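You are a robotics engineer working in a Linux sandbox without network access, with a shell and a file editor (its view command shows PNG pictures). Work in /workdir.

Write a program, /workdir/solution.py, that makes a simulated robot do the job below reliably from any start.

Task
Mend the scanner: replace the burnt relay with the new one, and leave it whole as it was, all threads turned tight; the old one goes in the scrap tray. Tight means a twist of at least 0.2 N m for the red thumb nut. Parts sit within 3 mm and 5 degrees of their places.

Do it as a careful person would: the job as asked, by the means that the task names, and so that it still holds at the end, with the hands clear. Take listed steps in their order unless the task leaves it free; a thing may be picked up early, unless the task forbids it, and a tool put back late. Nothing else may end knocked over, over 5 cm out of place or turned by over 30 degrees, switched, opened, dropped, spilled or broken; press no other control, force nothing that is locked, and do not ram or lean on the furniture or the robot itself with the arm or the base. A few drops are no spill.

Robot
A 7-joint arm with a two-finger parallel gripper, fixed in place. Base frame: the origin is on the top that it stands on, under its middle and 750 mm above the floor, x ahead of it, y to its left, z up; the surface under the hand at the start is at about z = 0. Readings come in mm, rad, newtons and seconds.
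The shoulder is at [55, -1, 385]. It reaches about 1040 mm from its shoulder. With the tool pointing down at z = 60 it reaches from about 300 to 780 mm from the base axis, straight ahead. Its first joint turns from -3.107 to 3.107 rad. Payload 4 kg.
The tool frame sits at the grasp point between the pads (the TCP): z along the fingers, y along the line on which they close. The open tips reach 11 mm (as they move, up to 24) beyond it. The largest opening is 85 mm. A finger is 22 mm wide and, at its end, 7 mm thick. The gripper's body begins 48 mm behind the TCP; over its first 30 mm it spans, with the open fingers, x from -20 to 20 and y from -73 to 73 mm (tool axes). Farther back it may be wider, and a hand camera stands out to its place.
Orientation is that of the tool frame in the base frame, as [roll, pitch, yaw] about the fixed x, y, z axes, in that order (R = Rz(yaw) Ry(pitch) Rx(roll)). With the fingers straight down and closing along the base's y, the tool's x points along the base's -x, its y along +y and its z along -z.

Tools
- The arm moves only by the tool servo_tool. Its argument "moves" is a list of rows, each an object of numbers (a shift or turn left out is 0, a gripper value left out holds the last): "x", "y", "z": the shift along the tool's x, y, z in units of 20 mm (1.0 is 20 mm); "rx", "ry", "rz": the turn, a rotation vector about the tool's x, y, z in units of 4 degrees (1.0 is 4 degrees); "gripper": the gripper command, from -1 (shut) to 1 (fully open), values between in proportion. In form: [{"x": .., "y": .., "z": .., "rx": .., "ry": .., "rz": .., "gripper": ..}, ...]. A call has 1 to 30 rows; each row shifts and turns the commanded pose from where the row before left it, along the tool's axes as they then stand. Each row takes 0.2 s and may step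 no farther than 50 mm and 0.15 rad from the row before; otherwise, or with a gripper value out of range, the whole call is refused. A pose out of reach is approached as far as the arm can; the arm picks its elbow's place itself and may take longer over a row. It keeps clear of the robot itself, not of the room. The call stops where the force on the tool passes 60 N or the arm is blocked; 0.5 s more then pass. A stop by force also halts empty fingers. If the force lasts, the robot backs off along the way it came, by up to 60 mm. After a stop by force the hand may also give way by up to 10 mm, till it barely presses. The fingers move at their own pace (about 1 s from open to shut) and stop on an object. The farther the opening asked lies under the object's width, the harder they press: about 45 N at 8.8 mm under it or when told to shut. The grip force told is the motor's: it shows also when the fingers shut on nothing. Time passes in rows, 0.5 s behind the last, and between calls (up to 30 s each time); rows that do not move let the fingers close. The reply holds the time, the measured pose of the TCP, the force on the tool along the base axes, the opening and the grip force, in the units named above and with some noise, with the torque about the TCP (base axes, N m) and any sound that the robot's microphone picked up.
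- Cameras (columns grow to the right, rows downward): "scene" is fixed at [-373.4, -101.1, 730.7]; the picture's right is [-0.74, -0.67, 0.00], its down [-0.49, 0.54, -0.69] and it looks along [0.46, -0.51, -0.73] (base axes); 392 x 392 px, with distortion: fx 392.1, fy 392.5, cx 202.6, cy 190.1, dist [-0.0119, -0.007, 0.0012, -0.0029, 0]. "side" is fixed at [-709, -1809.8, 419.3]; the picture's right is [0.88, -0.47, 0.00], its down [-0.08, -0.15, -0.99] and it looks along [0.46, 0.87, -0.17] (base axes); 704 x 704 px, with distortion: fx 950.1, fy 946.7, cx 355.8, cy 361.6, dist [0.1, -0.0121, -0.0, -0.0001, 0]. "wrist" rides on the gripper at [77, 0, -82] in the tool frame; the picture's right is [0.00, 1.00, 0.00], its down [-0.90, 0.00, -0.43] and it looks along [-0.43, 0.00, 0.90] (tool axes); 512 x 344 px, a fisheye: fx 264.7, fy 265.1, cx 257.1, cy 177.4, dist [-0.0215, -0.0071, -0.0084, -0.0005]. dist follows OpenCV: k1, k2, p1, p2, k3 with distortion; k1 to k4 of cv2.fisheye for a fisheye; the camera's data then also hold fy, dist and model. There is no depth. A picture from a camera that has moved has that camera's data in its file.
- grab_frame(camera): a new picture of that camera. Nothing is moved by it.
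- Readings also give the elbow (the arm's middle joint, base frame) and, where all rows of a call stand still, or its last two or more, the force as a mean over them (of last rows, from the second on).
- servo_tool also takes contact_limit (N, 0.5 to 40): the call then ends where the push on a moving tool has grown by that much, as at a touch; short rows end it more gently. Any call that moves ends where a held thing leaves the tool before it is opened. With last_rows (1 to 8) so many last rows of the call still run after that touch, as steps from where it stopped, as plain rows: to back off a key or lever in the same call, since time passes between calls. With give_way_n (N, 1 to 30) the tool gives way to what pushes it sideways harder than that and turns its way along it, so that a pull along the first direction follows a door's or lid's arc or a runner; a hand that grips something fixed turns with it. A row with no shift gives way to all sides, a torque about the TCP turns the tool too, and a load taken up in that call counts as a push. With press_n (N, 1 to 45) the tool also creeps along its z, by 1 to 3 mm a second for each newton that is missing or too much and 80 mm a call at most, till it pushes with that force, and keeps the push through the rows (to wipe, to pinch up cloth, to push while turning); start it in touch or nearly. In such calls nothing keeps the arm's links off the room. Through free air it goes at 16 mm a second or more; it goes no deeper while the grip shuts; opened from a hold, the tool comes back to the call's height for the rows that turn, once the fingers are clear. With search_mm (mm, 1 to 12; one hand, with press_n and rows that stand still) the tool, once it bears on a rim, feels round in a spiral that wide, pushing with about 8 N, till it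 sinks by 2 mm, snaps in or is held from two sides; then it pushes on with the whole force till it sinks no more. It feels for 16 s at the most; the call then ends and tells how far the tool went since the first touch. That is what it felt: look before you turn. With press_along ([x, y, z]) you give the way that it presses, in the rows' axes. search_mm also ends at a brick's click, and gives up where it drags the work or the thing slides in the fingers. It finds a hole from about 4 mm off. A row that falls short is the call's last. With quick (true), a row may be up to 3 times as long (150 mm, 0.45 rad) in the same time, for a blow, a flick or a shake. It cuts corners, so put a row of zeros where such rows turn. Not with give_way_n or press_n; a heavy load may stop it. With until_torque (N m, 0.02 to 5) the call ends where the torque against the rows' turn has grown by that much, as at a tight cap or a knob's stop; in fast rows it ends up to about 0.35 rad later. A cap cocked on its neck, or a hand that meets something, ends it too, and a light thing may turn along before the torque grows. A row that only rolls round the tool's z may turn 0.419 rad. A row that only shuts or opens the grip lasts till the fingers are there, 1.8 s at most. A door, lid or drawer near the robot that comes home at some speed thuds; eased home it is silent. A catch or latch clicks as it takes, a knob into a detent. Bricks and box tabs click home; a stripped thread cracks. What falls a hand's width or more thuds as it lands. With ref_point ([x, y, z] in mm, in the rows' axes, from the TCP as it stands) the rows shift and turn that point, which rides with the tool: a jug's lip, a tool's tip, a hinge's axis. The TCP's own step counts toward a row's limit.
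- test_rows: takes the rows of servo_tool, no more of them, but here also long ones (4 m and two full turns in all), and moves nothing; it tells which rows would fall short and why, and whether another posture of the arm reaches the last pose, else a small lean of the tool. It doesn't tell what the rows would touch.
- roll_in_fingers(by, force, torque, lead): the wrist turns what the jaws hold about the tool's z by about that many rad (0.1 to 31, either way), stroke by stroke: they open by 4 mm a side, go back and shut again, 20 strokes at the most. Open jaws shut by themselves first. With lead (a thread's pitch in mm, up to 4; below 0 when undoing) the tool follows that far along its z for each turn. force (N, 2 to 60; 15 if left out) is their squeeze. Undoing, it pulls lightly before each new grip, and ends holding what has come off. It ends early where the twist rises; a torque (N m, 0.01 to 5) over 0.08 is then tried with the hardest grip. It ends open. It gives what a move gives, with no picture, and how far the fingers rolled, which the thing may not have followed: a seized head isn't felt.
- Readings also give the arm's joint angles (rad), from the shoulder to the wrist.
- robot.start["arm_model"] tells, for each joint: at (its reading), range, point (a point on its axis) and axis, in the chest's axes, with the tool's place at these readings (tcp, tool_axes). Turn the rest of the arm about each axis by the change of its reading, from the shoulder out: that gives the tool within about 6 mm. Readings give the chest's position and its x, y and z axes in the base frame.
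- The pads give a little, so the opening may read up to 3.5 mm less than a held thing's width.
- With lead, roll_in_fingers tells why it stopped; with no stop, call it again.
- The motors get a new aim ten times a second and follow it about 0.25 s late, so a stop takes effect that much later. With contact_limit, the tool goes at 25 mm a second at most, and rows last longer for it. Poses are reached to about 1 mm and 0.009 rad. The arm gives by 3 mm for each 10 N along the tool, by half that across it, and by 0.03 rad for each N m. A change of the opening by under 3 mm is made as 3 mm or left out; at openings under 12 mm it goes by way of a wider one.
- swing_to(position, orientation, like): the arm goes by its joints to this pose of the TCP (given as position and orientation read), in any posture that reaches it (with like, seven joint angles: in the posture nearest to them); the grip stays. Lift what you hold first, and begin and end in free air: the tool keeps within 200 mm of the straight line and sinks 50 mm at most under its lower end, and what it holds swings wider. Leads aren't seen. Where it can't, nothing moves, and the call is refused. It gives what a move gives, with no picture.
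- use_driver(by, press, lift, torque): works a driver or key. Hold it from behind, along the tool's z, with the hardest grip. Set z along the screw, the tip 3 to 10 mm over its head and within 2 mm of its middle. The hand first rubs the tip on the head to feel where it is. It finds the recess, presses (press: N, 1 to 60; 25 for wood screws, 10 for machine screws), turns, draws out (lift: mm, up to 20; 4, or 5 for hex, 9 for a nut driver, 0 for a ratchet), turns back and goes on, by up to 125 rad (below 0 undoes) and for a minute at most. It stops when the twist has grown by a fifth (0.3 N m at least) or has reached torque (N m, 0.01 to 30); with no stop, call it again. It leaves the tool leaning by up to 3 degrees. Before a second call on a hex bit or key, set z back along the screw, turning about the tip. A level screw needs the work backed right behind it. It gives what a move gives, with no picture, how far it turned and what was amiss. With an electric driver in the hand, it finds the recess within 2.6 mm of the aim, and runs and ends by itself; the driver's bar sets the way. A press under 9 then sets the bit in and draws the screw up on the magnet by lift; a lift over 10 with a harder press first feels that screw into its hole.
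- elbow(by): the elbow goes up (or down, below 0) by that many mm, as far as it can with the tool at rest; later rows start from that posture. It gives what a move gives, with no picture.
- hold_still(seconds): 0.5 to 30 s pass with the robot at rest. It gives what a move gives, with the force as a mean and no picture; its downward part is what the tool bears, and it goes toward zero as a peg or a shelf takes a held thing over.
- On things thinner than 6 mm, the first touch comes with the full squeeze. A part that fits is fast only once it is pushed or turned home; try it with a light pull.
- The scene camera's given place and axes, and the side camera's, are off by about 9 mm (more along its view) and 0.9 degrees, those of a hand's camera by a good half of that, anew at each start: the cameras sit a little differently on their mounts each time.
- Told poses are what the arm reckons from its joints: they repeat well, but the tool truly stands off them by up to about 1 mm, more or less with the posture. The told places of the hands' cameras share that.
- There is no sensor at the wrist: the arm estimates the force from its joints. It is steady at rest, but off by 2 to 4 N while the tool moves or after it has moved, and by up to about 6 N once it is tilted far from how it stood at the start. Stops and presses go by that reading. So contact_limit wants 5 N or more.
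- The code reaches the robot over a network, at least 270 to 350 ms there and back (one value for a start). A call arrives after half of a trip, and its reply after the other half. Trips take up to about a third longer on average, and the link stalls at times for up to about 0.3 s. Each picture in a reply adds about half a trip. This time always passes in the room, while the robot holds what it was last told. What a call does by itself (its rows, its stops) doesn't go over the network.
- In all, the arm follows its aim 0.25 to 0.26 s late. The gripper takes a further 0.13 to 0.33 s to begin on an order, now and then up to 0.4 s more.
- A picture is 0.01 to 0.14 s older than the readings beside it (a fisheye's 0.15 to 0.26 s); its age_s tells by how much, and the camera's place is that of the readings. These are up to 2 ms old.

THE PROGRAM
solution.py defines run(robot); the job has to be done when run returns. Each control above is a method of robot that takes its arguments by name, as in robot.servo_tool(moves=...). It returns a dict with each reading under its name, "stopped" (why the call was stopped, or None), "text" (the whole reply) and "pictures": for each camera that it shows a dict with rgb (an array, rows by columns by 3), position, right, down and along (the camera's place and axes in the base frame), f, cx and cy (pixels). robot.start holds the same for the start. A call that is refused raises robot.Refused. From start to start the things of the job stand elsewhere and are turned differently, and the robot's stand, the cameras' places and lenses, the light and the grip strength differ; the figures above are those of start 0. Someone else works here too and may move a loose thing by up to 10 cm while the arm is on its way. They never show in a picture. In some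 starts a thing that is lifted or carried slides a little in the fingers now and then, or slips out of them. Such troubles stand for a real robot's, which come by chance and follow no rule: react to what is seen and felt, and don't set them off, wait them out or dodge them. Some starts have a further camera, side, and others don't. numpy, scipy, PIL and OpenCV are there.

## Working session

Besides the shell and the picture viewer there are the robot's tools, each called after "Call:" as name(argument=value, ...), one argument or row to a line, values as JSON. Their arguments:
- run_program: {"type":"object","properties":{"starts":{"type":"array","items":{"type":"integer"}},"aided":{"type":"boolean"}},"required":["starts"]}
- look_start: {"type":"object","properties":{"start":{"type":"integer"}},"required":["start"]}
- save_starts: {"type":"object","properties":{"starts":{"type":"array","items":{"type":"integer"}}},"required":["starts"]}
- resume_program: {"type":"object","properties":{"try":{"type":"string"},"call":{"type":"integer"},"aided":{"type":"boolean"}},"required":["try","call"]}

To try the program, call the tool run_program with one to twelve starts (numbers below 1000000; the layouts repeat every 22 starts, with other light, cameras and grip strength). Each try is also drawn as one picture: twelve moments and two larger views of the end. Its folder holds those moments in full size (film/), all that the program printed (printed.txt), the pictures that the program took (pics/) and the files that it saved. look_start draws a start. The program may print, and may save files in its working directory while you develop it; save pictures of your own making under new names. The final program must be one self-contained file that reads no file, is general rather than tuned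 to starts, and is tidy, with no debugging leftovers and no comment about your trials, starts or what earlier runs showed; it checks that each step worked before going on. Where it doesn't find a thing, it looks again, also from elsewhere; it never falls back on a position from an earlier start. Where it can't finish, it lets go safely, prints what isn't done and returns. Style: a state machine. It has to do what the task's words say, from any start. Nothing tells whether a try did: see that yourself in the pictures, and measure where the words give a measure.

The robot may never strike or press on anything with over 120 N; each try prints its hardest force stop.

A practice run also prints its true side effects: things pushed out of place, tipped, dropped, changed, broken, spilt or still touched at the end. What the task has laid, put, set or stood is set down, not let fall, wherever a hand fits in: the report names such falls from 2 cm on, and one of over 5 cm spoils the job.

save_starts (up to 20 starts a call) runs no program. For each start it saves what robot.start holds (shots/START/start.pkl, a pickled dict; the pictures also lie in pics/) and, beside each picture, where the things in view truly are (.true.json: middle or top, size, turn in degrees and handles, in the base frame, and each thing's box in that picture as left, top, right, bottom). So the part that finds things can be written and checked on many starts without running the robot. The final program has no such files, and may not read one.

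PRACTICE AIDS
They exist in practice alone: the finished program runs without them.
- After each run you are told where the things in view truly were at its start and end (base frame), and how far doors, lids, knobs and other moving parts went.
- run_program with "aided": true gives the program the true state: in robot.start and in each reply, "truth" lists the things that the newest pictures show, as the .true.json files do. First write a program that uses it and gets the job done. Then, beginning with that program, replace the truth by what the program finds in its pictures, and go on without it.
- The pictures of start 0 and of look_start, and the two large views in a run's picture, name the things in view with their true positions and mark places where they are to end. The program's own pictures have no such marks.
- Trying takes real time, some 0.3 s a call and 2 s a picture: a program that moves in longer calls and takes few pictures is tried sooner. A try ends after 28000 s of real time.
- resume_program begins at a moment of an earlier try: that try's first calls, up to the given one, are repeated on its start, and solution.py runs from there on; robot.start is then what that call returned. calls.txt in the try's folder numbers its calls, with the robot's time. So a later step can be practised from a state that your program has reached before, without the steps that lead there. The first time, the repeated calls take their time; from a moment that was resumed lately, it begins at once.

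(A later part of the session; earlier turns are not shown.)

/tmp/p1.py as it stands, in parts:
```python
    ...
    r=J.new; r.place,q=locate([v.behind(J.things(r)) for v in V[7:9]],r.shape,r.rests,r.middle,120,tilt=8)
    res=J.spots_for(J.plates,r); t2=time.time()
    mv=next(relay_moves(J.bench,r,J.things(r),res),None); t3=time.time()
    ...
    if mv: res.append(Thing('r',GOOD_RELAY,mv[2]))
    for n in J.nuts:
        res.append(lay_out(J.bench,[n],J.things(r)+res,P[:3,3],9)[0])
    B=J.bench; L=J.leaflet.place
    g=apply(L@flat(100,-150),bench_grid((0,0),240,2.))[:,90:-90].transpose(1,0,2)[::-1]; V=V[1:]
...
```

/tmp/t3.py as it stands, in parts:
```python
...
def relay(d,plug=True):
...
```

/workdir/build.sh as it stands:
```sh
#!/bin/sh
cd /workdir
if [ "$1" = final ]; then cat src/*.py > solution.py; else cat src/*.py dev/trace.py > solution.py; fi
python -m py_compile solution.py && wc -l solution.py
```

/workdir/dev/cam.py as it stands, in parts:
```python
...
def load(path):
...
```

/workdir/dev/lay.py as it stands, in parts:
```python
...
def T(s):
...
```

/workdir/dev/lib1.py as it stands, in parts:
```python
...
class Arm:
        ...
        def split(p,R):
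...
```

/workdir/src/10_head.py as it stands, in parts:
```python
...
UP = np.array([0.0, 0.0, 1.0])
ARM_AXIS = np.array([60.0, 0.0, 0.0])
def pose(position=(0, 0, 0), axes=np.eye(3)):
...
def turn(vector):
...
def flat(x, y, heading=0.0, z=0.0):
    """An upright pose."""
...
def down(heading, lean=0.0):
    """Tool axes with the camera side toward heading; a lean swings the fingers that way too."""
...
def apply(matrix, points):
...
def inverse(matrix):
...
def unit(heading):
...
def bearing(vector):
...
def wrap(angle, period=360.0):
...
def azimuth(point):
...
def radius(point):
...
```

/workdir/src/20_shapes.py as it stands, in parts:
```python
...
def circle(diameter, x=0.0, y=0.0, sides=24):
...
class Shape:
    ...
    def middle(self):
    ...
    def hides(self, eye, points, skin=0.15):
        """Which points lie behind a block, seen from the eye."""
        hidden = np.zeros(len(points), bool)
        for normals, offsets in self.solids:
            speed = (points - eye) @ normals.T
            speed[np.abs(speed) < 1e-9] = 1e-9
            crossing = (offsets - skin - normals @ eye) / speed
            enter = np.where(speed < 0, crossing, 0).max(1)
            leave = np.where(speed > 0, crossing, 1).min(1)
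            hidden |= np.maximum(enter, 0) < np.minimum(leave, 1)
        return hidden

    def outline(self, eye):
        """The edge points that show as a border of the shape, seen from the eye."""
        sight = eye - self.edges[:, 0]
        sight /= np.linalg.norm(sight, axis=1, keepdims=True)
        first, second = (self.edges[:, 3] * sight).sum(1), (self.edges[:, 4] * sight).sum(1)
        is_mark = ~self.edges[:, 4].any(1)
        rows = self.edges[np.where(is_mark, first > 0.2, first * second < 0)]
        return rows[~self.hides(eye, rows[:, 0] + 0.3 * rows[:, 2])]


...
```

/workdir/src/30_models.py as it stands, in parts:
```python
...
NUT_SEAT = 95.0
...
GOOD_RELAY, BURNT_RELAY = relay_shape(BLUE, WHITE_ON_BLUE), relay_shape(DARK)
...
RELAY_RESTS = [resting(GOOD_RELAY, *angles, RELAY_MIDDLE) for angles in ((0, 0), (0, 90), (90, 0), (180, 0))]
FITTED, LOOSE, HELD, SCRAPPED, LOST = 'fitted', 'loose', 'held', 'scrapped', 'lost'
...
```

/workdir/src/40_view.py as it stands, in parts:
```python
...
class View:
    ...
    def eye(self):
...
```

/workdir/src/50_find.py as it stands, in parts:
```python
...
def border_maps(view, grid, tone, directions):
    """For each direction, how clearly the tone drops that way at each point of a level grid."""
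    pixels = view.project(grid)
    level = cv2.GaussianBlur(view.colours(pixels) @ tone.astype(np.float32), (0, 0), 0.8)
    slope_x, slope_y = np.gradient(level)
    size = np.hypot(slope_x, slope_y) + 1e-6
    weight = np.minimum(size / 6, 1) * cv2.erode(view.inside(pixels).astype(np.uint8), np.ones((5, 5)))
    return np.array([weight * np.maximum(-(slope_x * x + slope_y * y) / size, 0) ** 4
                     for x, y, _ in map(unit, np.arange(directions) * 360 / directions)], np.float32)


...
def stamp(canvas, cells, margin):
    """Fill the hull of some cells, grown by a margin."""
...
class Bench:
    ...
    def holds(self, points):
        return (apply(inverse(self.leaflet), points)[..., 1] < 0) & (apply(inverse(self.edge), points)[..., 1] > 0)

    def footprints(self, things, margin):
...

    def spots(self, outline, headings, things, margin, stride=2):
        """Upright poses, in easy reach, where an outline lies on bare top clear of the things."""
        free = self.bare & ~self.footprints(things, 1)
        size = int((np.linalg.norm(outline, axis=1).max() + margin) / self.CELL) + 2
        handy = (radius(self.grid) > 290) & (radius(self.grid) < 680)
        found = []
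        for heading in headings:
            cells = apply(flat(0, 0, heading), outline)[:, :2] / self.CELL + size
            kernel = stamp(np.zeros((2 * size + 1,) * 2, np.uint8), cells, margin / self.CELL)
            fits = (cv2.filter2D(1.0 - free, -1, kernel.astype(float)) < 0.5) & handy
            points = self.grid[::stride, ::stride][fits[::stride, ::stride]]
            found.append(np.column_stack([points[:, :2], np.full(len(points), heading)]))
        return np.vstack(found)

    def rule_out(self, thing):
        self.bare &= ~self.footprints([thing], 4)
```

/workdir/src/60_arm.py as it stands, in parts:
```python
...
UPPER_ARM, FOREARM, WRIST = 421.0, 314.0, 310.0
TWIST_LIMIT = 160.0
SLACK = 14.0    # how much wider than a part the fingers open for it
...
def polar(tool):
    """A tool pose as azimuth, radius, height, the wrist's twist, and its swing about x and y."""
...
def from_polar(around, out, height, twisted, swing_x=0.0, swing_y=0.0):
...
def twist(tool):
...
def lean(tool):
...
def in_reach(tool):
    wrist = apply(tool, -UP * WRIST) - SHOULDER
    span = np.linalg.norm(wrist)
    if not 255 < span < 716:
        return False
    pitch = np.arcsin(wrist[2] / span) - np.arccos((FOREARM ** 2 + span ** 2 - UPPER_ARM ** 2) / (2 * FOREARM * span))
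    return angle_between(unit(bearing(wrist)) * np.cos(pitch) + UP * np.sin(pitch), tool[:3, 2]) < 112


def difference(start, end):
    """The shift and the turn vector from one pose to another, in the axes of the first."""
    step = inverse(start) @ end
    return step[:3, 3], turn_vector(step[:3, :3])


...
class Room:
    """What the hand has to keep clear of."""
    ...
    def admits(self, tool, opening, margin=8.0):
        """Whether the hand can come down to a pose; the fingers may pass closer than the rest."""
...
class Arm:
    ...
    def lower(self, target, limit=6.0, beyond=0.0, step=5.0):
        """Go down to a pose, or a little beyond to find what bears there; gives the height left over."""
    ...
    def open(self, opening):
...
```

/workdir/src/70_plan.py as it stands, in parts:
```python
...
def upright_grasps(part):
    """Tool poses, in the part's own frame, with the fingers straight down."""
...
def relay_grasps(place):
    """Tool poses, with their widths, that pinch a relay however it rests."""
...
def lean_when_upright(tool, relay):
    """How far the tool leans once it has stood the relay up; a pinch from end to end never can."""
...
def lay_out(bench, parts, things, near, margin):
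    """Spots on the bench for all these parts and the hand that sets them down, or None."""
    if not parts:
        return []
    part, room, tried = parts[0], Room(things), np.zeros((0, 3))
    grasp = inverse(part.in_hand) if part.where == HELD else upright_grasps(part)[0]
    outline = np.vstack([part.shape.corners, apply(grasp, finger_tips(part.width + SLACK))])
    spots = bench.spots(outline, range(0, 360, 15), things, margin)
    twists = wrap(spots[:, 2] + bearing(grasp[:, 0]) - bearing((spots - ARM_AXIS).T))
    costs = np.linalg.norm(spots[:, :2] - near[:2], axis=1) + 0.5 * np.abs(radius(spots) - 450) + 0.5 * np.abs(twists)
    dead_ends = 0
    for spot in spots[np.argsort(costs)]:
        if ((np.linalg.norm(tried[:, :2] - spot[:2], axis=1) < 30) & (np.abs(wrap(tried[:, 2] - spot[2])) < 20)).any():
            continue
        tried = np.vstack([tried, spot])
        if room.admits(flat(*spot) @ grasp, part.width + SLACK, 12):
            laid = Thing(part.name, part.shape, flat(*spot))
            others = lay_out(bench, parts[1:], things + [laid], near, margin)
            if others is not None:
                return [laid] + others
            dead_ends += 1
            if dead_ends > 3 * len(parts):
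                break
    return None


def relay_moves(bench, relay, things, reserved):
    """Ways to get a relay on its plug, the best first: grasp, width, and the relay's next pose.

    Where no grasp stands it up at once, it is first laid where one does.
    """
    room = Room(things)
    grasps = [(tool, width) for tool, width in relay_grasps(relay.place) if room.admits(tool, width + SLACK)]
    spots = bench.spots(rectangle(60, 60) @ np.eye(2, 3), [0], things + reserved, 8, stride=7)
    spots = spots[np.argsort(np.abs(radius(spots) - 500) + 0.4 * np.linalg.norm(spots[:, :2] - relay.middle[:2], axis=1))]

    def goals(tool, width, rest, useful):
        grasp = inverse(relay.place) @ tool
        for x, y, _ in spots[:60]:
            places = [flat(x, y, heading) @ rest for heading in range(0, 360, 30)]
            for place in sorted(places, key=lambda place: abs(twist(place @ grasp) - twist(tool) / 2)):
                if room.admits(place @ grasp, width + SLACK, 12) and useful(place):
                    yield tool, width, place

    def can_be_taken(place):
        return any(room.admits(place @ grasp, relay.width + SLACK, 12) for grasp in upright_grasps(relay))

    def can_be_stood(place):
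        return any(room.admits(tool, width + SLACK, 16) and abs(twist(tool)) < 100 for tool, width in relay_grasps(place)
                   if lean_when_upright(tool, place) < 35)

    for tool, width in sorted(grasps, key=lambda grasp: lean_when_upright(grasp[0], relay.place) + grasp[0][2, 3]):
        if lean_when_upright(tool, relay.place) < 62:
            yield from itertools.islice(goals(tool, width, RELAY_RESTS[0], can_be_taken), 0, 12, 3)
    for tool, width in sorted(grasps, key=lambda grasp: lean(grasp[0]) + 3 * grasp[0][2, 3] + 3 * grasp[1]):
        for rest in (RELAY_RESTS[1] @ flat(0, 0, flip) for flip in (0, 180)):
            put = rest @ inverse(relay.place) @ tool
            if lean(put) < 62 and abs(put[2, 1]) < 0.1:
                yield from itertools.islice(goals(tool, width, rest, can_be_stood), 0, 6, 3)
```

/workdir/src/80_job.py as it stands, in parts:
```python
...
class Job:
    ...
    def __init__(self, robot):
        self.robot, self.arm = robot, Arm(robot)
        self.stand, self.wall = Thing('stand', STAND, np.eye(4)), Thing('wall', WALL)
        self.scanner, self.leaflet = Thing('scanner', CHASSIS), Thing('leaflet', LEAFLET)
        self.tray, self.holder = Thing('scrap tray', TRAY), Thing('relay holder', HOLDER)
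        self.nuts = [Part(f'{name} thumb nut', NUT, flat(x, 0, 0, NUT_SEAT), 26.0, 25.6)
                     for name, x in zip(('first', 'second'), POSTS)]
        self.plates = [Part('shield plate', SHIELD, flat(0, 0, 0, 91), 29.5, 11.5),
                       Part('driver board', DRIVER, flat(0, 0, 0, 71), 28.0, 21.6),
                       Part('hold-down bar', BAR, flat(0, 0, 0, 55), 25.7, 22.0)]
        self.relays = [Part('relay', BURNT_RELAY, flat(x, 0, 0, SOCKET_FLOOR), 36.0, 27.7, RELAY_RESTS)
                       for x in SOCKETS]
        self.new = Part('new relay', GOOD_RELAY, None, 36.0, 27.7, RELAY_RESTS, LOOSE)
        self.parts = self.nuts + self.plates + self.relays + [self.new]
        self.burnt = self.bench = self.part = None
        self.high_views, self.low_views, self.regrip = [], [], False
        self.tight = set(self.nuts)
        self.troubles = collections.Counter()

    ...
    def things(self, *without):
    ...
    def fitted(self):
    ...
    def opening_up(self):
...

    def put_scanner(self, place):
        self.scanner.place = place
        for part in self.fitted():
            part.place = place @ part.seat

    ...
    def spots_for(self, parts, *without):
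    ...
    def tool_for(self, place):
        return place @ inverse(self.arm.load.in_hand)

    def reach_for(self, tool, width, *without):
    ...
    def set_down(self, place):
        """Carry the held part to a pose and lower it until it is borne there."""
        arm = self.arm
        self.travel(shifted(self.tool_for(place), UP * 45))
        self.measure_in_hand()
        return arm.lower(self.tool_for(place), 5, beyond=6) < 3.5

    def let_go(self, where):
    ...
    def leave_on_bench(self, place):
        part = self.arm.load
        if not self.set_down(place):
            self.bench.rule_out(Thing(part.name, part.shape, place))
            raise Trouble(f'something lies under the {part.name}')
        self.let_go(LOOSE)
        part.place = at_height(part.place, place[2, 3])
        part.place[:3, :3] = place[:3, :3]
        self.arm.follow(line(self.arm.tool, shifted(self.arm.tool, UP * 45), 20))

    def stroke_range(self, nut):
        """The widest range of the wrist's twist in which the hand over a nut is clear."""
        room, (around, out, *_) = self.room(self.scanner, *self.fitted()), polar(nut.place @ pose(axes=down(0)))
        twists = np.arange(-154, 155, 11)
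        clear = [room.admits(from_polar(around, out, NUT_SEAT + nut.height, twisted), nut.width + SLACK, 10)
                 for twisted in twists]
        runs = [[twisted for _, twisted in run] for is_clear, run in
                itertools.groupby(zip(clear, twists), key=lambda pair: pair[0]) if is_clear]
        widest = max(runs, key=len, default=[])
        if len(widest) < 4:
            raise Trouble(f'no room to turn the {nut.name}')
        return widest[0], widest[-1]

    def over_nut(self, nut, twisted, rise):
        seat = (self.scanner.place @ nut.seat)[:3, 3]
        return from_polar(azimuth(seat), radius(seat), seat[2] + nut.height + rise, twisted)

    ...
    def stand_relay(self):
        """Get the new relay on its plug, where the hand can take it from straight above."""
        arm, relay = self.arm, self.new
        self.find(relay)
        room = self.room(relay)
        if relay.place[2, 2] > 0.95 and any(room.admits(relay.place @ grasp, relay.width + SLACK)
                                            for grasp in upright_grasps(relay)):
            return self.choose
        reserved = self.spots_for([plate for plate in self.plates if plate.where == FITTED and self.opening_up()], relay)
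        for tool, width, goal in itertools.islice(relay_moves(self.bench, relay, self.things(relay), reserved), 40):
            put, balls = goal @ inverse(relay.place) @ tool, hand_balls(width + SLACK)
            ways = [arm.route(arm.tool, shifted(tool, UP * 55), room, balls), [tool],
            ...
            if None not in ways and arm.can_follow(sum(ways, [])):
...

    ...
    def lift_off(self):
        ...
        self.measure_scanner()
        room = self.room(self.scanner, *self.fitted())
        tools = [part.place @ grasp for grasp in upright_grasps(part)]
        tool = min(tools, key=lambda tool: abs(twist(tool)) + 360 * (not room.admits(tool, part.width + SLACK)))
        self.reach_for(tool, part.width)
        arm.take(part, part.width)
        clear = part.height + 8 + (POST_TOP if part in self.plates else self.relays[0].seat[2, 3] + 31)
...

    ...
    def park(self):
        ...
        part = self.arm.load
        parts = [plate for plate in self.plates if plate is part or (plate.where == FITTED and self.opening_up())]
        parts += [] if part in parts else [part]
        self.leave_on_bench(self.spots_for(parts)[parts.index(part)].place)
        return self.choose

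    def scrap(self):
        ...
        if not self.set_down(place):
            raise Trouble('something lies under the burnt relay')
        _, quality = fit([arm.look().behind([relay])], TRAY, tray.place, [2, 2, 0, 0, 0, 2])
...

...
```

View /tmp/a.png

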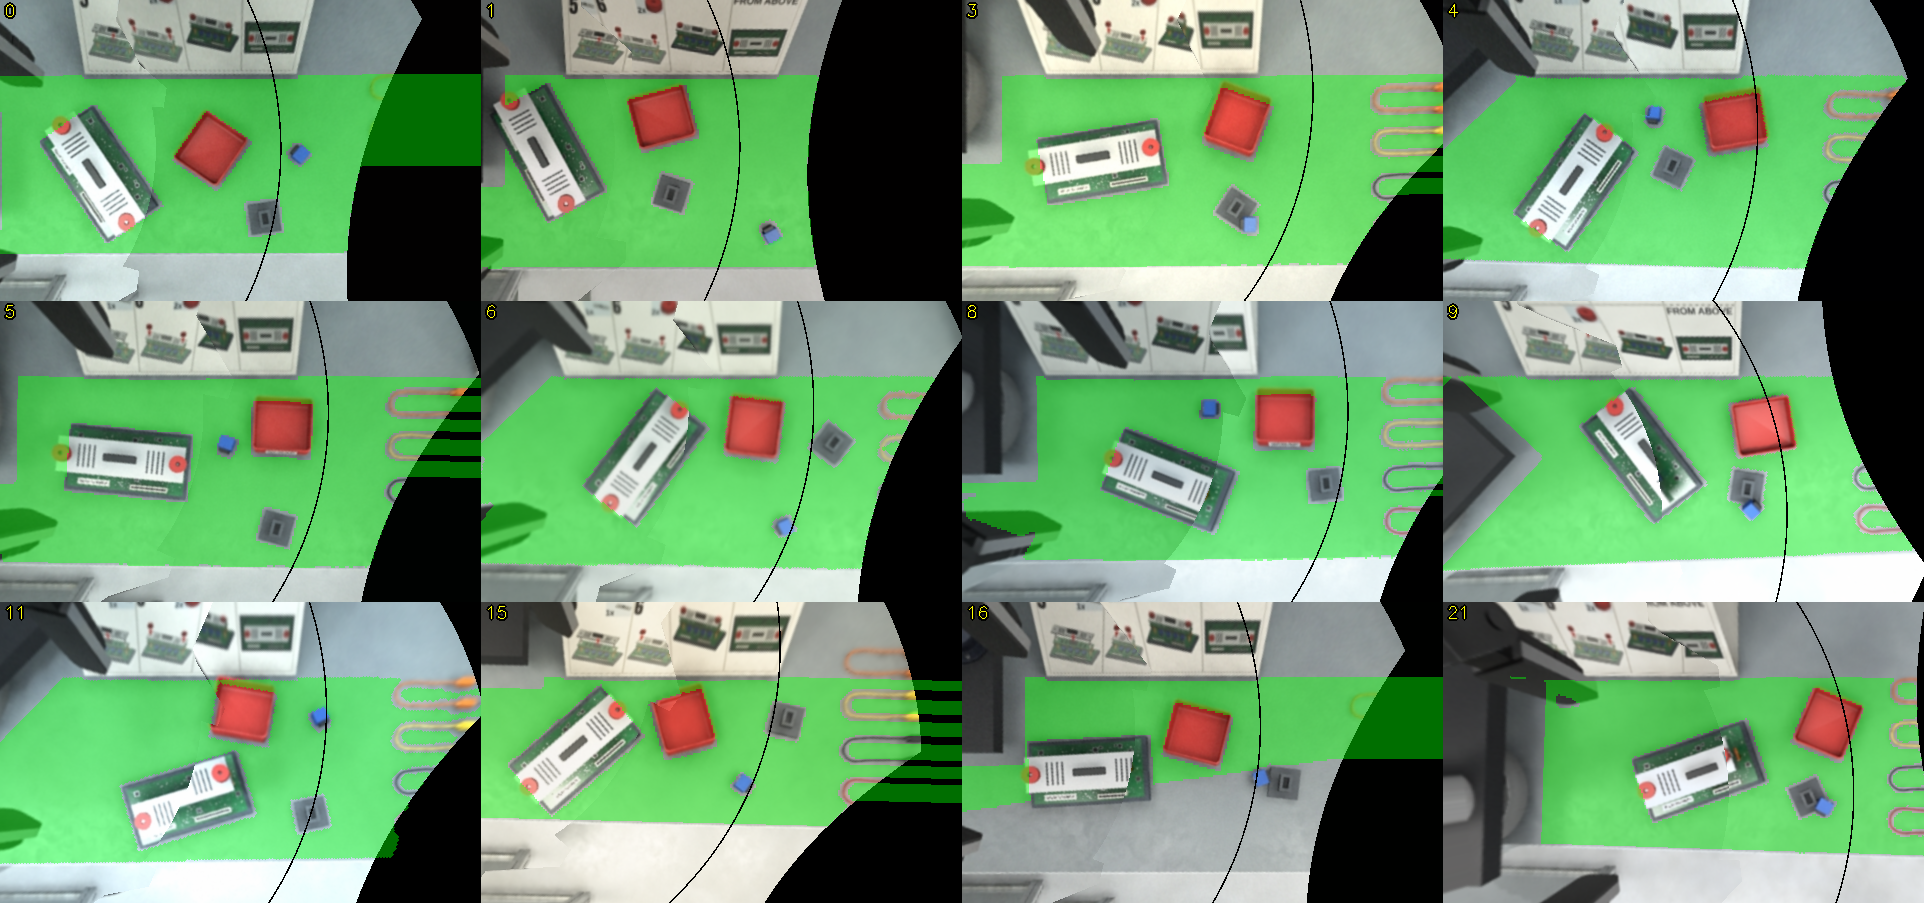

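```bash
cd /workdir; sed -i 's/if not 255 < span < 716/if not 244 < span < 716/' src/60_arm.py; python -m cProfile -s tottime /tmp/p1.py | head -40
```

```text
0 0.79 [12.  10.   0.4] [-154  154 -154  154] (15, -39, 28, np.float64(27.7), 0, -87)
1 0.87 [12.2  5.7  4.8] [-154   88 -154  154] (31, -49, 34, np.float64(27.7), 0, -84)
3 0.7 [10.2  5.8  0.1] [-154  154 -154  154] (49, 22, 28, np.float64(27.7), 1, 22)
4 0.83 [12.8  9.   1.7] [-154  154 -154  154] None
         10315014 function calls (10280568 primitive calls) in 112.679 seconds

   Ordered by: internal time

   ncalls  tottime  percall  cumtime  percall filename:lineno(function)
      725   29.652    0.041   29.652    0.041 {filter2D}
      610   23.927    0.039   32.442    0.053 50_find.py:9(border_maps)
     6061   11.583    0.002   45.601    0.008 {built-in method builtins.sum}
     9255   11.122    0.001   17.764    0.002 20_shapes.py:83(hides)
   752163    7.594    0.000    7.594    0.000 {method 'reduce' of 'numpy.ufunc' objects}
    33739    3.792    0.000    7.513    0.000 40_view.py:31(project)
   150678    2.274    0.000    2.321    0.000 10_head.py:53(apply)
   172639    2.163    0.000    2.163    0.000 {built-in method numpy.array}
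    99186    1.335    0.000    1.335    0.000 10_head.py:27(turn)
    10701    1.194    0.000    1.194    0.000 {remap}
    33739    0.844    0.000    1.179    0.000 _polynomial_impl.py:711(polyval)
   187760    0.580    0.000    0.792    0.000 _twodim_base_impl.py:176(eye)
    27397    0.574    0.000    1.865    0.000 numeric.py:1556(cross)
   195755    0.569    0.000    0.569    0.000 50_find.py:37(<genexpr>)
      915    0.511    0.001   32.959    0.036 50_find.py:30(<genexpr>)
       35    0.508    0.015   30.710    0.877 50_find.py:122(spots)
    13557    0.485    0.000    1.283    0.000 40_view.py:47(inside)
    42159    0.463    0.000    4.306    0.000 70_plan.py:13(relay_grasps)
       55    0.459    0.008   45.999    0.836 50_find.py:20(guesses)
   164806    0.459    0.000    0.705    0.000 numeric.py:1420(normalize_axis_tuple)
   181225    0.424    0.000    1.189    0.000 10_head.py:21(pose)
     7078    0.423    0.000    0.423    0.000 {method 'reduceat' of 'numpy.ufunc' objects}
     3141    0.391    0.000    1.209    0.000 40_view.py:81(_search)
      286    0.326    0.001   16.223    0.057 40_view.py:99(settle)
    82191    0.324    0.000    1.170    0.000 numeric.py:1482(moveaxis)
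    19251    0.309    0.000    0.384    0.000 10_head.py:61(unit)
       50    0.307    0.006    0.307    0.006 {imread}
     3392    0.307    0.000   13.220    0.004 40_view.py:65(__init__)
   336963    0.302    0.000    0.302    0.000 {built-in method numpy.asarray}
    60290    0.297    0.000    0.410    0.000 _shape_base_impl.py:628(column_stack)
    43054    0.269    0.000    1.118    0.000 40_view.py:23(camera)
```

View /tmp/a.png

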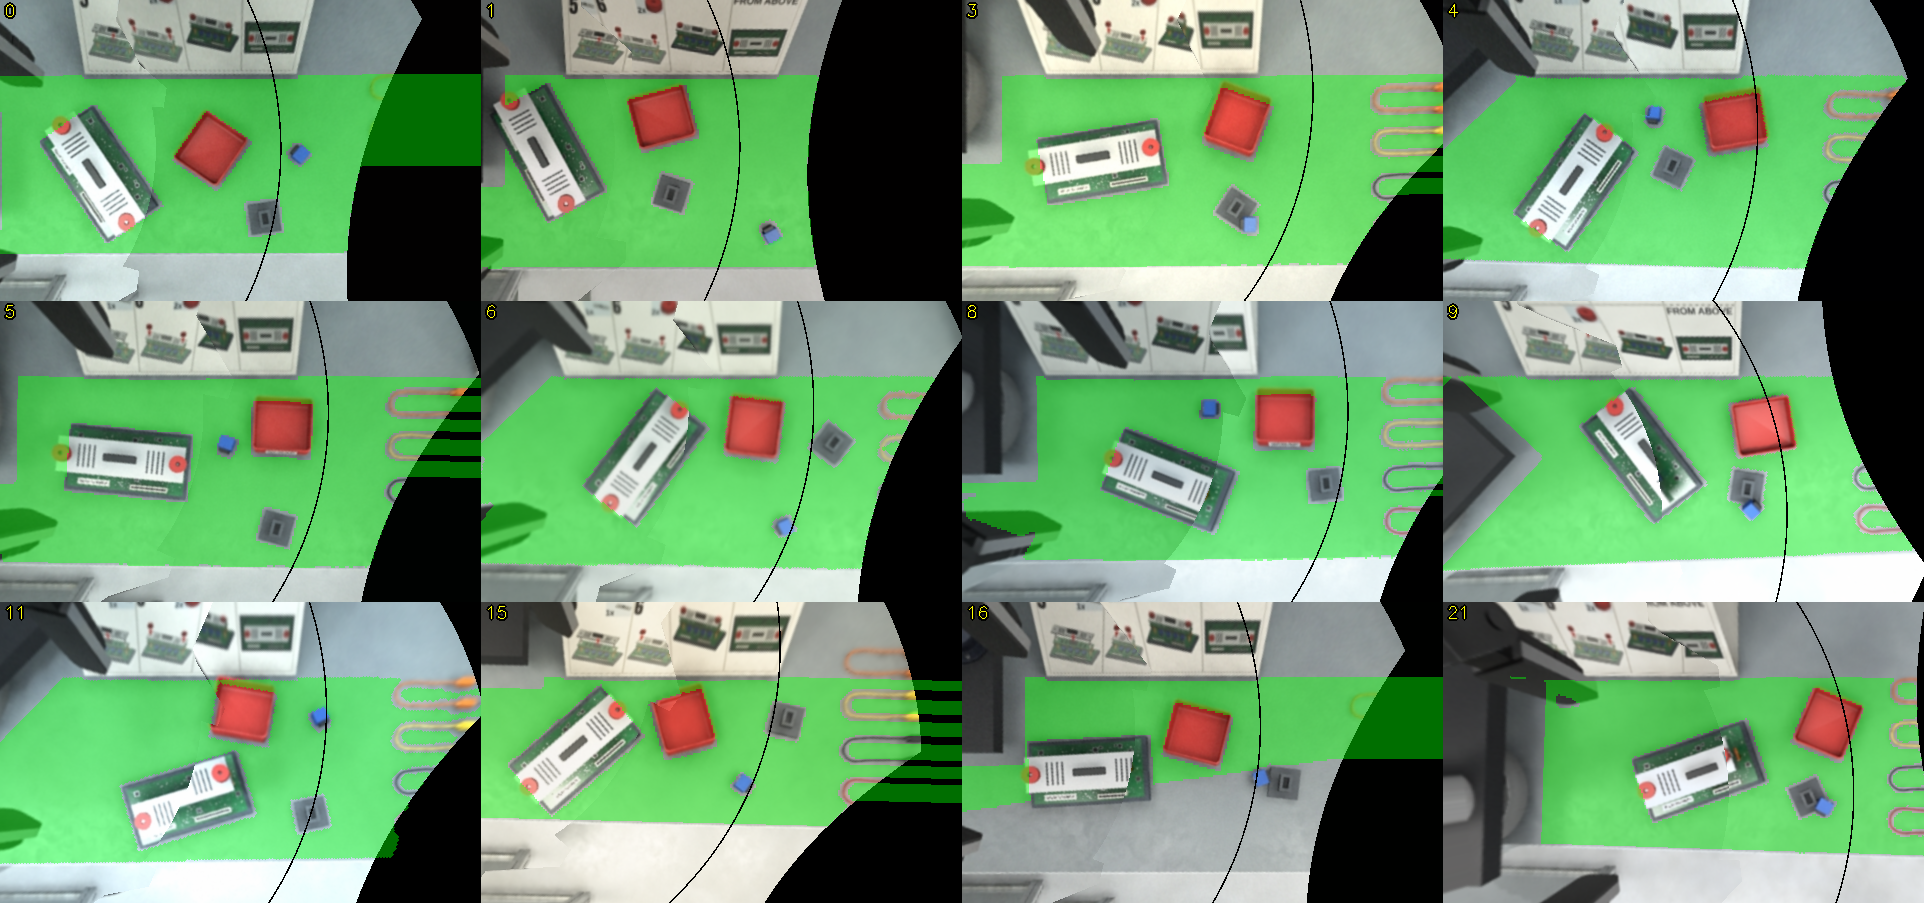

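```bash
cd /workdir; python - <<'E'
s=open('src/50_find.py').read()
i=s.index("    def spots(self"); j=s.index("    def rule_out")
s=s[:i]+'''    def spots(self, outline, things, margin, stride=2):
        """Rows of x, y and heading, in easy reach, where an outline lies on bare top clear of the things."""
        free = self.bare & ~self.footprints(things, 1)
        left, top, width, height = cv2.boundingRect(free)
        window = np.s_[max(top - 1, 0):top + height + 1, max(left - 1, 0):left + width + 1]
        taken, grid = 1 - free[window].astype(np.float32), self.grid[window][::stride, ::stride]
        handy = (radius(grid) > 270) & (radius(grid) < 685)
        size, found = int((np.linalg.norm(outline, axis=1).max() + margin) / self.CELL) + 2, []
        for heading in bearing(self.edge[:, 0]) + np.arange(0, 180, 15):
            cells = apply(flat(0, 0, heading), np.vstack([outline, -outline]))[:, :2] / self.CELL + size
            kernel = stamp(np.zeros((2 * size + 1,) * 2, np.float32), cells, margin / self.CELL)
            points = grid[(cv2.filter2D(taken, -1, kernel)[::stride, ::stride] < 0.5) & handy]
            found += [points + UP * heading, points + UP * (heading + 180)]
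        return np.vstack(found)

'''+s[j:]
s=s.replace("""    return np.array([weight * np.maximum(-(slope_x * x + slope_y * y) / size, 0) ** 4
                     for x, y, _ in map(unit, np.arange(directions) * 360 / directions)], np.float32)""",
"""    ways = unit_circle(directions)
    agreement = np.maximum(np.tensordot(ways, -np.array([slope_x, slope_y]) / size, 1), 0)
    return weight * np.square(np.square(agreement))""".replace("ways = unit_circle(directions)","ways = circle(2, sides=directions).astype(np.float32)"))
open('src/50_find.py','w').write(s)
s=open('src/20_shapes.py').read()
i=s.index("        hidden = np.zeros(len(points), bool)"); j=s.index("    def outline(")
s=s[:i]+'''        hidden, rays = np.zeros(len(points), bool), (points - eye).T
        for normals, offsets in self.solids:
            speed = normals @ rays
            speed[np.abs(speed) < 1e-9] = 1e-9
            crossing = (offsets - skin - normals @ eye)[:, None] / speed
            enter = np.where(speed < 0, crossing, 0).max(0)
            leave = np.where(speed > 0, crossing, 1).min(0)
            hidden |= np.maximum(enter, 0) < np.minimum(leave, 1)
        return hidden

'''+s[j:]
open('src/20_shapes.py','w').write(s)
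s=open('src/70_plan.py').read()
s=s.replace("bench.spots(outline, range(0, 360, 15), things, margin)","bench.spots(outline, things, margin)")
i=s.index("def relay_moves")
s=s[:i]+'''def relay_moves(bench, relay, things, reserved):
    """Ways to get a relay on its plug, the best first: grasp, width, and the relay's next pose.

    Where no grasp stands it up at once, it is first laid where one does.
    """
    room, crowded = Room(things), Room(things + reserved)
    grasps = [(tool, width) for tool, width in relay_grasps(relay.place) if room.admits(tool, width + SLACK)]

    def goals(tool, width, rest, useful, others):
        grasp = inverse(relay.place) @ tool
        spots = bench.spots(apply(rest, GOOD_RELAY.corners) * [1, 1, 0], others, 14, stride=6)
        twists = wrap(spots[:, 2] + bearing(rest @ grasp[:, 1]) + 90 - bearing((spots - ARM_AXIS).T))
        costs = (np.abs(radius(spots) - 500) + 0.3 * np.linalg.norm(spots[:, :2] - relay.middle[:2], axis=1)
                 + np.abs(twists - twist(tool) / 2))
        places = (flat(*spot) @ rest for spot in spots[np.argsort(costs)][:2500])
        good = (place for place in places if room.admits(place @ grasp, width + SLACK, 12) and useful(place))
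        return ((tool, width, place) for place in itertools.islice(good, 0, 20, 5))

    def can_be_taken(place):
        return any(crowded.admits(place @ grasp, relay.width + SLACK, 12) for grasp in upright_grasps(relay))

    def can_be_stood(place):
        tools = (place @ inverse(RELAY_RESTS[1]) @ tool for tool in standing_grasps)
        return any(abs(twist(tool)) < 100 and room.admits(tool, relay.width + SLACK, 16) for tool in tools)

    standing_grasps = [tool for tool, _ in relay_grasps(RELAY_RESTS[1]) if lean_when_upright(tool, RELAY_RESTS[1]) < 35]
    for tool, width in sorted(grasps, key=lambda grasp: lean_when_upright(grasp[0], relay.place) + grasp[0][2, 3]):
        if lean_when_upright(tool, relay.place) < 62:
            yield from goals(tool, width, RELAY_RESTS[0], can_be_taken, things + reserved)
    for tool, width in sorted(grasps, key=lambda grasp: lean(grasp[0]) + 3 * grasp[0][2, 3] + 3 * grasp[1]):
        for flip in (np.eye(4), flat(0, 0, 180)):
            put = RELAY_RESTS[1] @ flip @ inverse(relay.place) @ tool
            if lean(put) < 62 and abs(put[2, 1]) < 0.1:
                yield from goals(tool, width, RELAY_RESTS[1] @ flip, lambda place: can_be_stood(place @ flip), things)


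'''
open('src/70_plan.py','w').write(s)
s=open('/tmp/p1.py').read()
s=s.replace("res=J.spots_for(J.plates,r)","res=J.spots_for(J.plates+J.nuts,r)").replace("""    for n in J.nuts:
        res.append(lay_out(J.bench,[n],J.things(r)+res,P[:3,3],9)[0])
""","")
open('/tmp/p1.py','w').write(s)
E
python /tmp/p1.py && echo ok
```

```text
0 0.79 [7.3 3.3 0.2] [-154  154 -154  154] (15, 141, 28, np.float64(27.7), 0, 63)
1 0.87 [7.4 2.3 0.2] [-154   88 -154  154] (15, 42, 28, np.float64(31.0), 0, 1)
3 0.7 [7.8 2.3 0.2] [-154  154 -154  154] (49, 22, 28, np.float64(27.7), 1, 6)
4 0.83 [7.8 2.8 2.2] [-154  154 -154  154] (0, -100, 26, np.float64(27.7), 0, 74)Traceback (most recent call last):
  File "/tmp/p1.py", line 11, in <module>
    th=[J.stroke_range(n) for n in J.nuts]
        ~~~~~~~~~~~~~~^^^
  File "/workdir/src/80_job.py", line 239, in stroke_range
    raise Trouble(f'no room to turn the {nut.name}')
Trouble: no room to turn the first thumb nut
```

```bash
cd /workdir; python - <<'E'
import pickle,numpy as np
np.set_printoptions(precision=1,suppress=True,linewidth=170)
d=pickle.load(open('shots/5/start.pkl','rb')); m=d['arm_model']
print(type(m)); print(m if not isinstance(m,dict) else '\n'.join(f'{k}: {v}' for k,v in m.items()))
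print(d['text'][-900:])
exec(open('dev/lay.py').read().split("if __name__")[0])
for s in range(22):
    t=T(s)['relay scanner']; c=np.array(t['centre'][:2]); u=np.array([np.cos(np.radians(t['yaw'])),np.sin(np.radians(t['yaw']))])
    print(s,sorted(round(float(np.linalg.norm(c+k*u-[60,0]))) for k in (-88,88)),end='; ')
E
```

```text
<class 'dict'>
at: [-0.72885, 0.42254, 0.0829, 1.52786, -0.03526, 1.19171, -2.32216]
range: [[-3.05433, 3.05433], [-2.19911, 2.19911], [-3.05433, 3.05433], [0.03491, 2.53073], [-3.05433, 3.05433], [-2.04204, 2.04204], [-3.05433, 3.05433]]
point: [[60.0, 0.0, -128.3], [56.4, -4.0, 0.0], [116.5, -66.2, 191.9], [185.5, -119.2, 383.6], [322.5, -256.2, 306.4], [389.9, -327.9, 267.3], [390.0, -328.0, 99.9]]
axis: [[0.0, 0.0, 1.0], [0.666, 0.746, 0.0], [-0.3059, 0.2731, -0.9121], [0.72, 0.6931, -0.0339], [-0.6355, 0.6782, 0.3692], [0.7294, 0.6841, -0.0011], [0.0002, 0.0015, 1.0]]
slides: [False, False, False, False, False, False, False]
tcp: [390.0, -328.2, -42.2]
tool_axes: [[-1.0, -0.002, 0.0002], [-0.002, 1.0, -0.0015], [-0.0002, -0.0015, -1.0]]
time: 0.0
position: [390.3, -328.2, 342.6]
orientation: [-3.14, 0.0, -3.14]
wrist_force: [0.0, 0.0, 0.0]
torque: [0.0, 0.0, 0.0]
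opening: 85.1
grip_force: 0.1
joint angles: [-0.73, 0.422, 0.082, 1.527, -0.035, 1.192, -2.323]
elbow: [186.0, -119.1, 768.0]
chest position: [0.0, -0.1, 384.7]
chest axes: [[1.0, 0.0004, 0.0], [-0.0004, 1.0, 0.0], [0.0, 0.0, 1.0]]
0 [292, 408]; 1 [281, 369]; 2 [359, 534]; 3 [247, 387]; 4 [336, 389]; 5 [232, 403]; 6 [358, 419]; 7 [251, 392]; 8 [282, 458]; 9 [406, 467]; 10 [248, 352]; 11 [397, 531]; 12 [336, 448]; 13 [327, 500]; 14 [319, 495]; 15 [347, 389]; 16 [291, 458]; 17 [294, 467]; 18 [293, 465]; 19 [281, 455]; 20 [302, 449]; 21 [310, 481]; 
```

```bash
cd /workdir; python - <<'E'
s=open('src/60_arm.py').read()
s=s.replace('''def difference(start, end):''','''def off_the_base(tool, pivot):
    """The pose, leant about a point so far beyond the TCP if the elbow could not bend that close in."""
    short = max(0.0, NEAREST_WRIST - radius(tool[:3, 3]))
    point = pose(apply(tool, UP * pivot))
    return point @ pose(axes=turn(unit(azimuth(tool[:3, 3]) + 90) * short / WRIST)) @ inverse(point) @ tool


def difference(start, end):''')
s=s.replace("TWIST_LIMIT = 160.0","NEAREST_WRIST = 243.0\nTWIST_LIMIT = 160.0")
open('src/60_arm.py','w').write(s)
s=open('src/80_job.py').read()
s=s.replace("""        return place @ inverse(self.arm.load.in_hand)
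""","""        return off_the_base(place @ inverse(self.arm.load.in_hand), self.arm.load.height)
""")
s=s.replace("""        return from_polar(azimuth(seat), radius(seat), seat[2] + nut.height + rise, twisted)""",
"""        return off_the_base(from_polar(azimuth(seat), radius(seat), seat[2] + nut.height + rise, twisted), 15)""")
s=s.replace("""        room, (around, out, *_) = self.room(self.scanner, *self.fitted()), polar(nut.place @ pose(axes=down(0)))
        twists = np.arange(-154, 155, 11)
        clear = [room.admits(from_polar(around, out, NUT_SEAT + nut.height, twisted), nut.width + SLACK, 10)
                 for twisted in twists]
        runs = [[twisted for _, twisted in run] for is_clear, run in
                itertools.groupby(zip(clear, twists), key=lambda pair: pair[0]) if is_clear]
        widest = max(runs, key=len, default=[])
""","""        room = self.room(self.scanner, *self.fitted())
        runs = itertools.groupby(range(-154, 155, 11),
                                 lambda twisted: room.admits(self.over_nut(nut, twisted, 0), nut.width + SLACK, 10))
        widest = max((list(run) for clear, run in runs if clear), key=len, default=[])
""")
s=s.replace("self.spots_for([plate for plate in self.plates if plate.where == FITTED and self.opening_up()], relay)","self.spots_for(self.to_come_off(), relay)")
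s=s.replace("""        parts = [plate for plate in self.plates if plate is part or (plate.where == FITTED and self.opening_up())]
        parts += [] if part in parts else [part]
""","""        parts = [other for other in self.parts if other is part or other in self.to_come_off()]
""")
s=s.replace("self.parts = self.nuts + self.plates + self.relays + [self.new]","self.parts = self.plates + self.nuts + self.relays + [self.new]")
s=s.replace('''    def put_scanner(self''','''    def to_come_off(self):
        return [part for part in self.plates + self.nuts if part.where == FITTED and self.opening_up()]

    def put_scanner(self''')
open('src/80_job.py','w').write(s)
E
python /tmp/p1.py && echo ok
```

```text
0 0.79 [7.4 3.  0.2] [-154  154 -154  154] (15, 141, 28, np.float64(27.7), 0, 63)
1 0.87 [6.9 2.3 0.2] [-154   88 -154  154] (15, 42, 28, np.float64(31.0), 0, 1)
3 0.7 [7.3 2.4 0.2] [-154  154 -154  154] (49, 22, 28, np.float64(27.7), 1, 6)
4 0.83 [7.4 2.8 2.2] [-154  154 -154  154] (0, -100, 26, np.float64(27.7), 0, 74)
5 0.82 [8.4 2.7 0.5] [-154  154 -154  154] (30, 76, 31, np.float64(27.7), 1, -1)
6 0.91 [9.5 2.8 0.4] [-154  154 -154  154] (1, -134, 26, np.float64(27.7), 0, -91)
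8 0.84 [9.6 2.4 0.9] [-154  154 -154  154] (4, -2, 26, np.float64(27.7), 0, 76)
9 0.63 [9.  5.8 0.6] [-154  154 -154  154] (46, -142, 29, np.float64(27.7), 1, 91)
11 0.84 [10.6  3.2  1.8] [-154  154 -154  154] (3, -62, 26, np.float64(27.7), 0, 27)
15 0.85 [8.3 2.2 0.2] [-154  154 -154  154] (48, -13, 26, np.float64(27.7), 1, -46)
16 0.7 [7.1 2.1 0.2] [-154  154 -154  154] (53, 28, 25, np.float64(27.7), 1, 68)
21 0.67 [6.  3.6 0.2] [-154  154 -154  154] (5, -28, 34, np.float64(31.0), 0, -12)
ok
```

View /tmp/a.png

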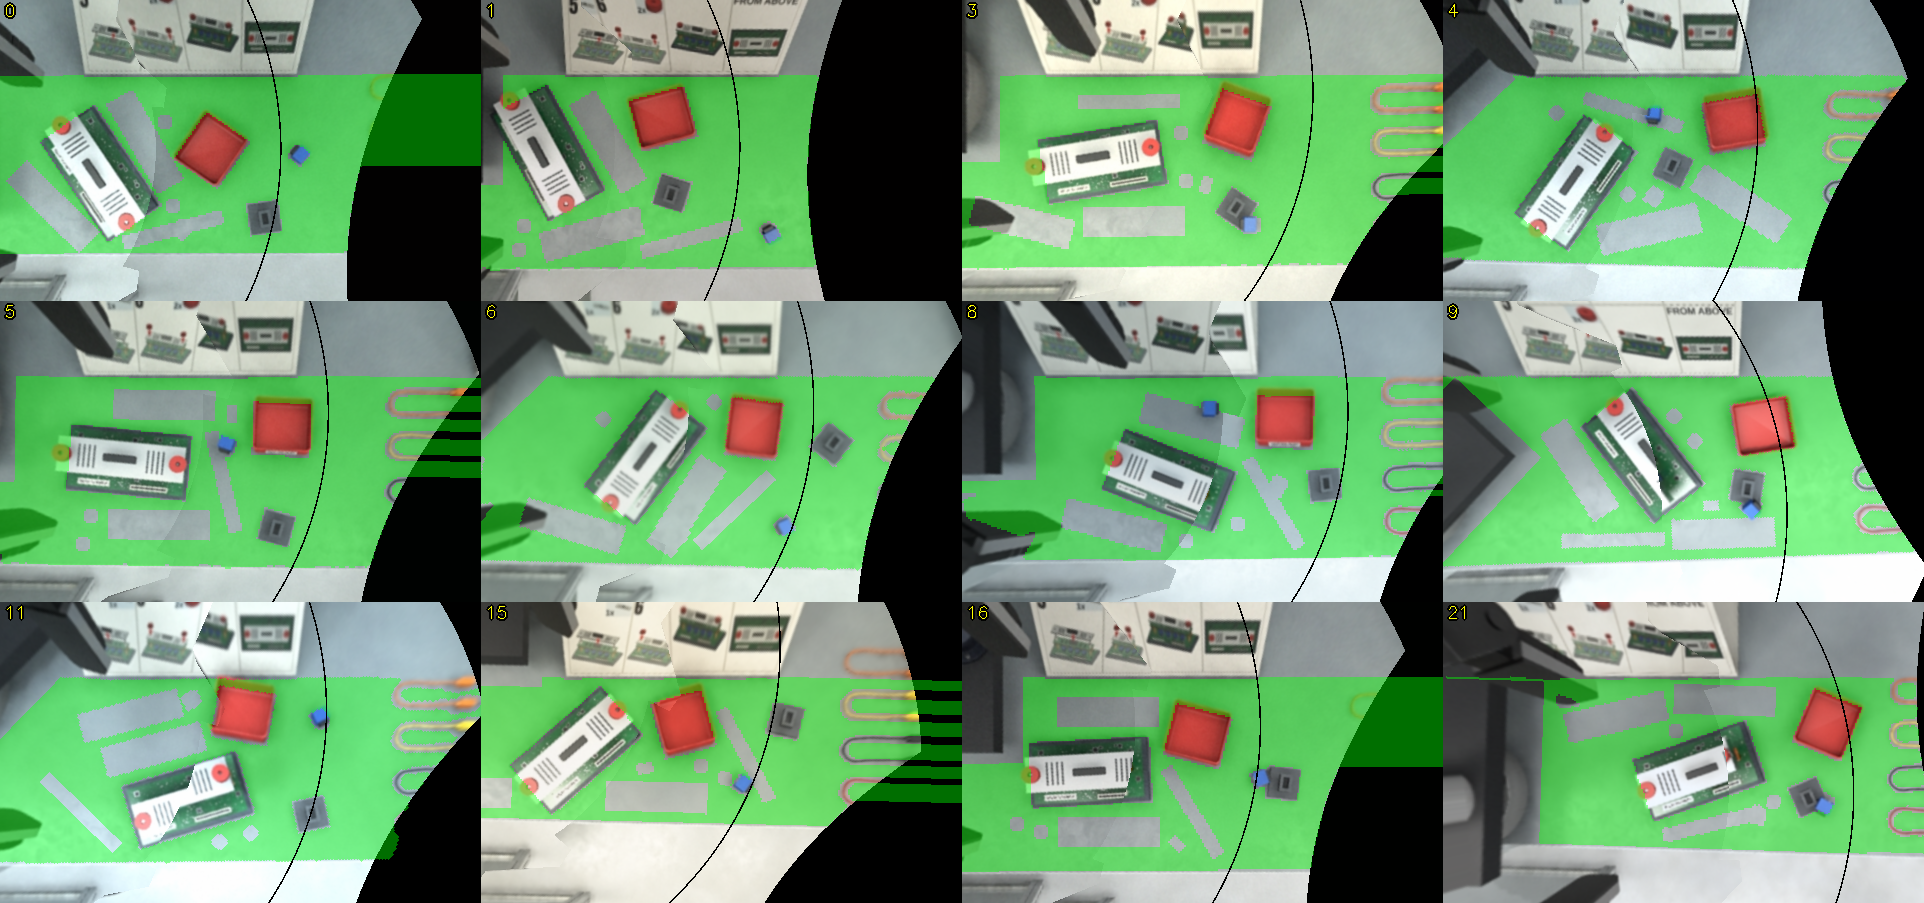

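```bash
cd /workdir; python - <<'E'
s=open('src/80_job.py').read()
s=s.replace("""        return arm.lower(self.tool_for(place), 5, beyond=6) < 3.5
""","""        return -6.5 < arm.lower(self.tool_for(place), 5, beyond=8) < 3.5
""")
s=s.replace("f'something lies under the {part.name}'","f'the {part.name} is not borne at the height of the bench'")
s=s.replace("'something lies under the burnt relay'","\"the burnt relay is not borne at the height of the tray's floor\"")
open('src/80_job.py','w').write(s)
s=open('src/50_find.py').read()
s=s.replace("""        return (apply(inverse(self.leaflet), points)[..., 1] < 0) & (apply(inverse(self.edge), points)[..., 1] > 0)
""","""        outward = self.edge[:3, 0] * np.sign(self.edge[:3, 0] @ (self.leaflet[:3, 3] - ARM_AXIS))
        return ((apply(inverse(self.leaflet), points)[..., 1] < 0) & (apply(inverse(self.edge), points)[..., 1] > 0)
                & ((points - ARM_AXIS) @ outward > -20))
""")
open('src/50_find.py','w').write(s)
E
./build.sh
```

```text
1645 solution.py
```

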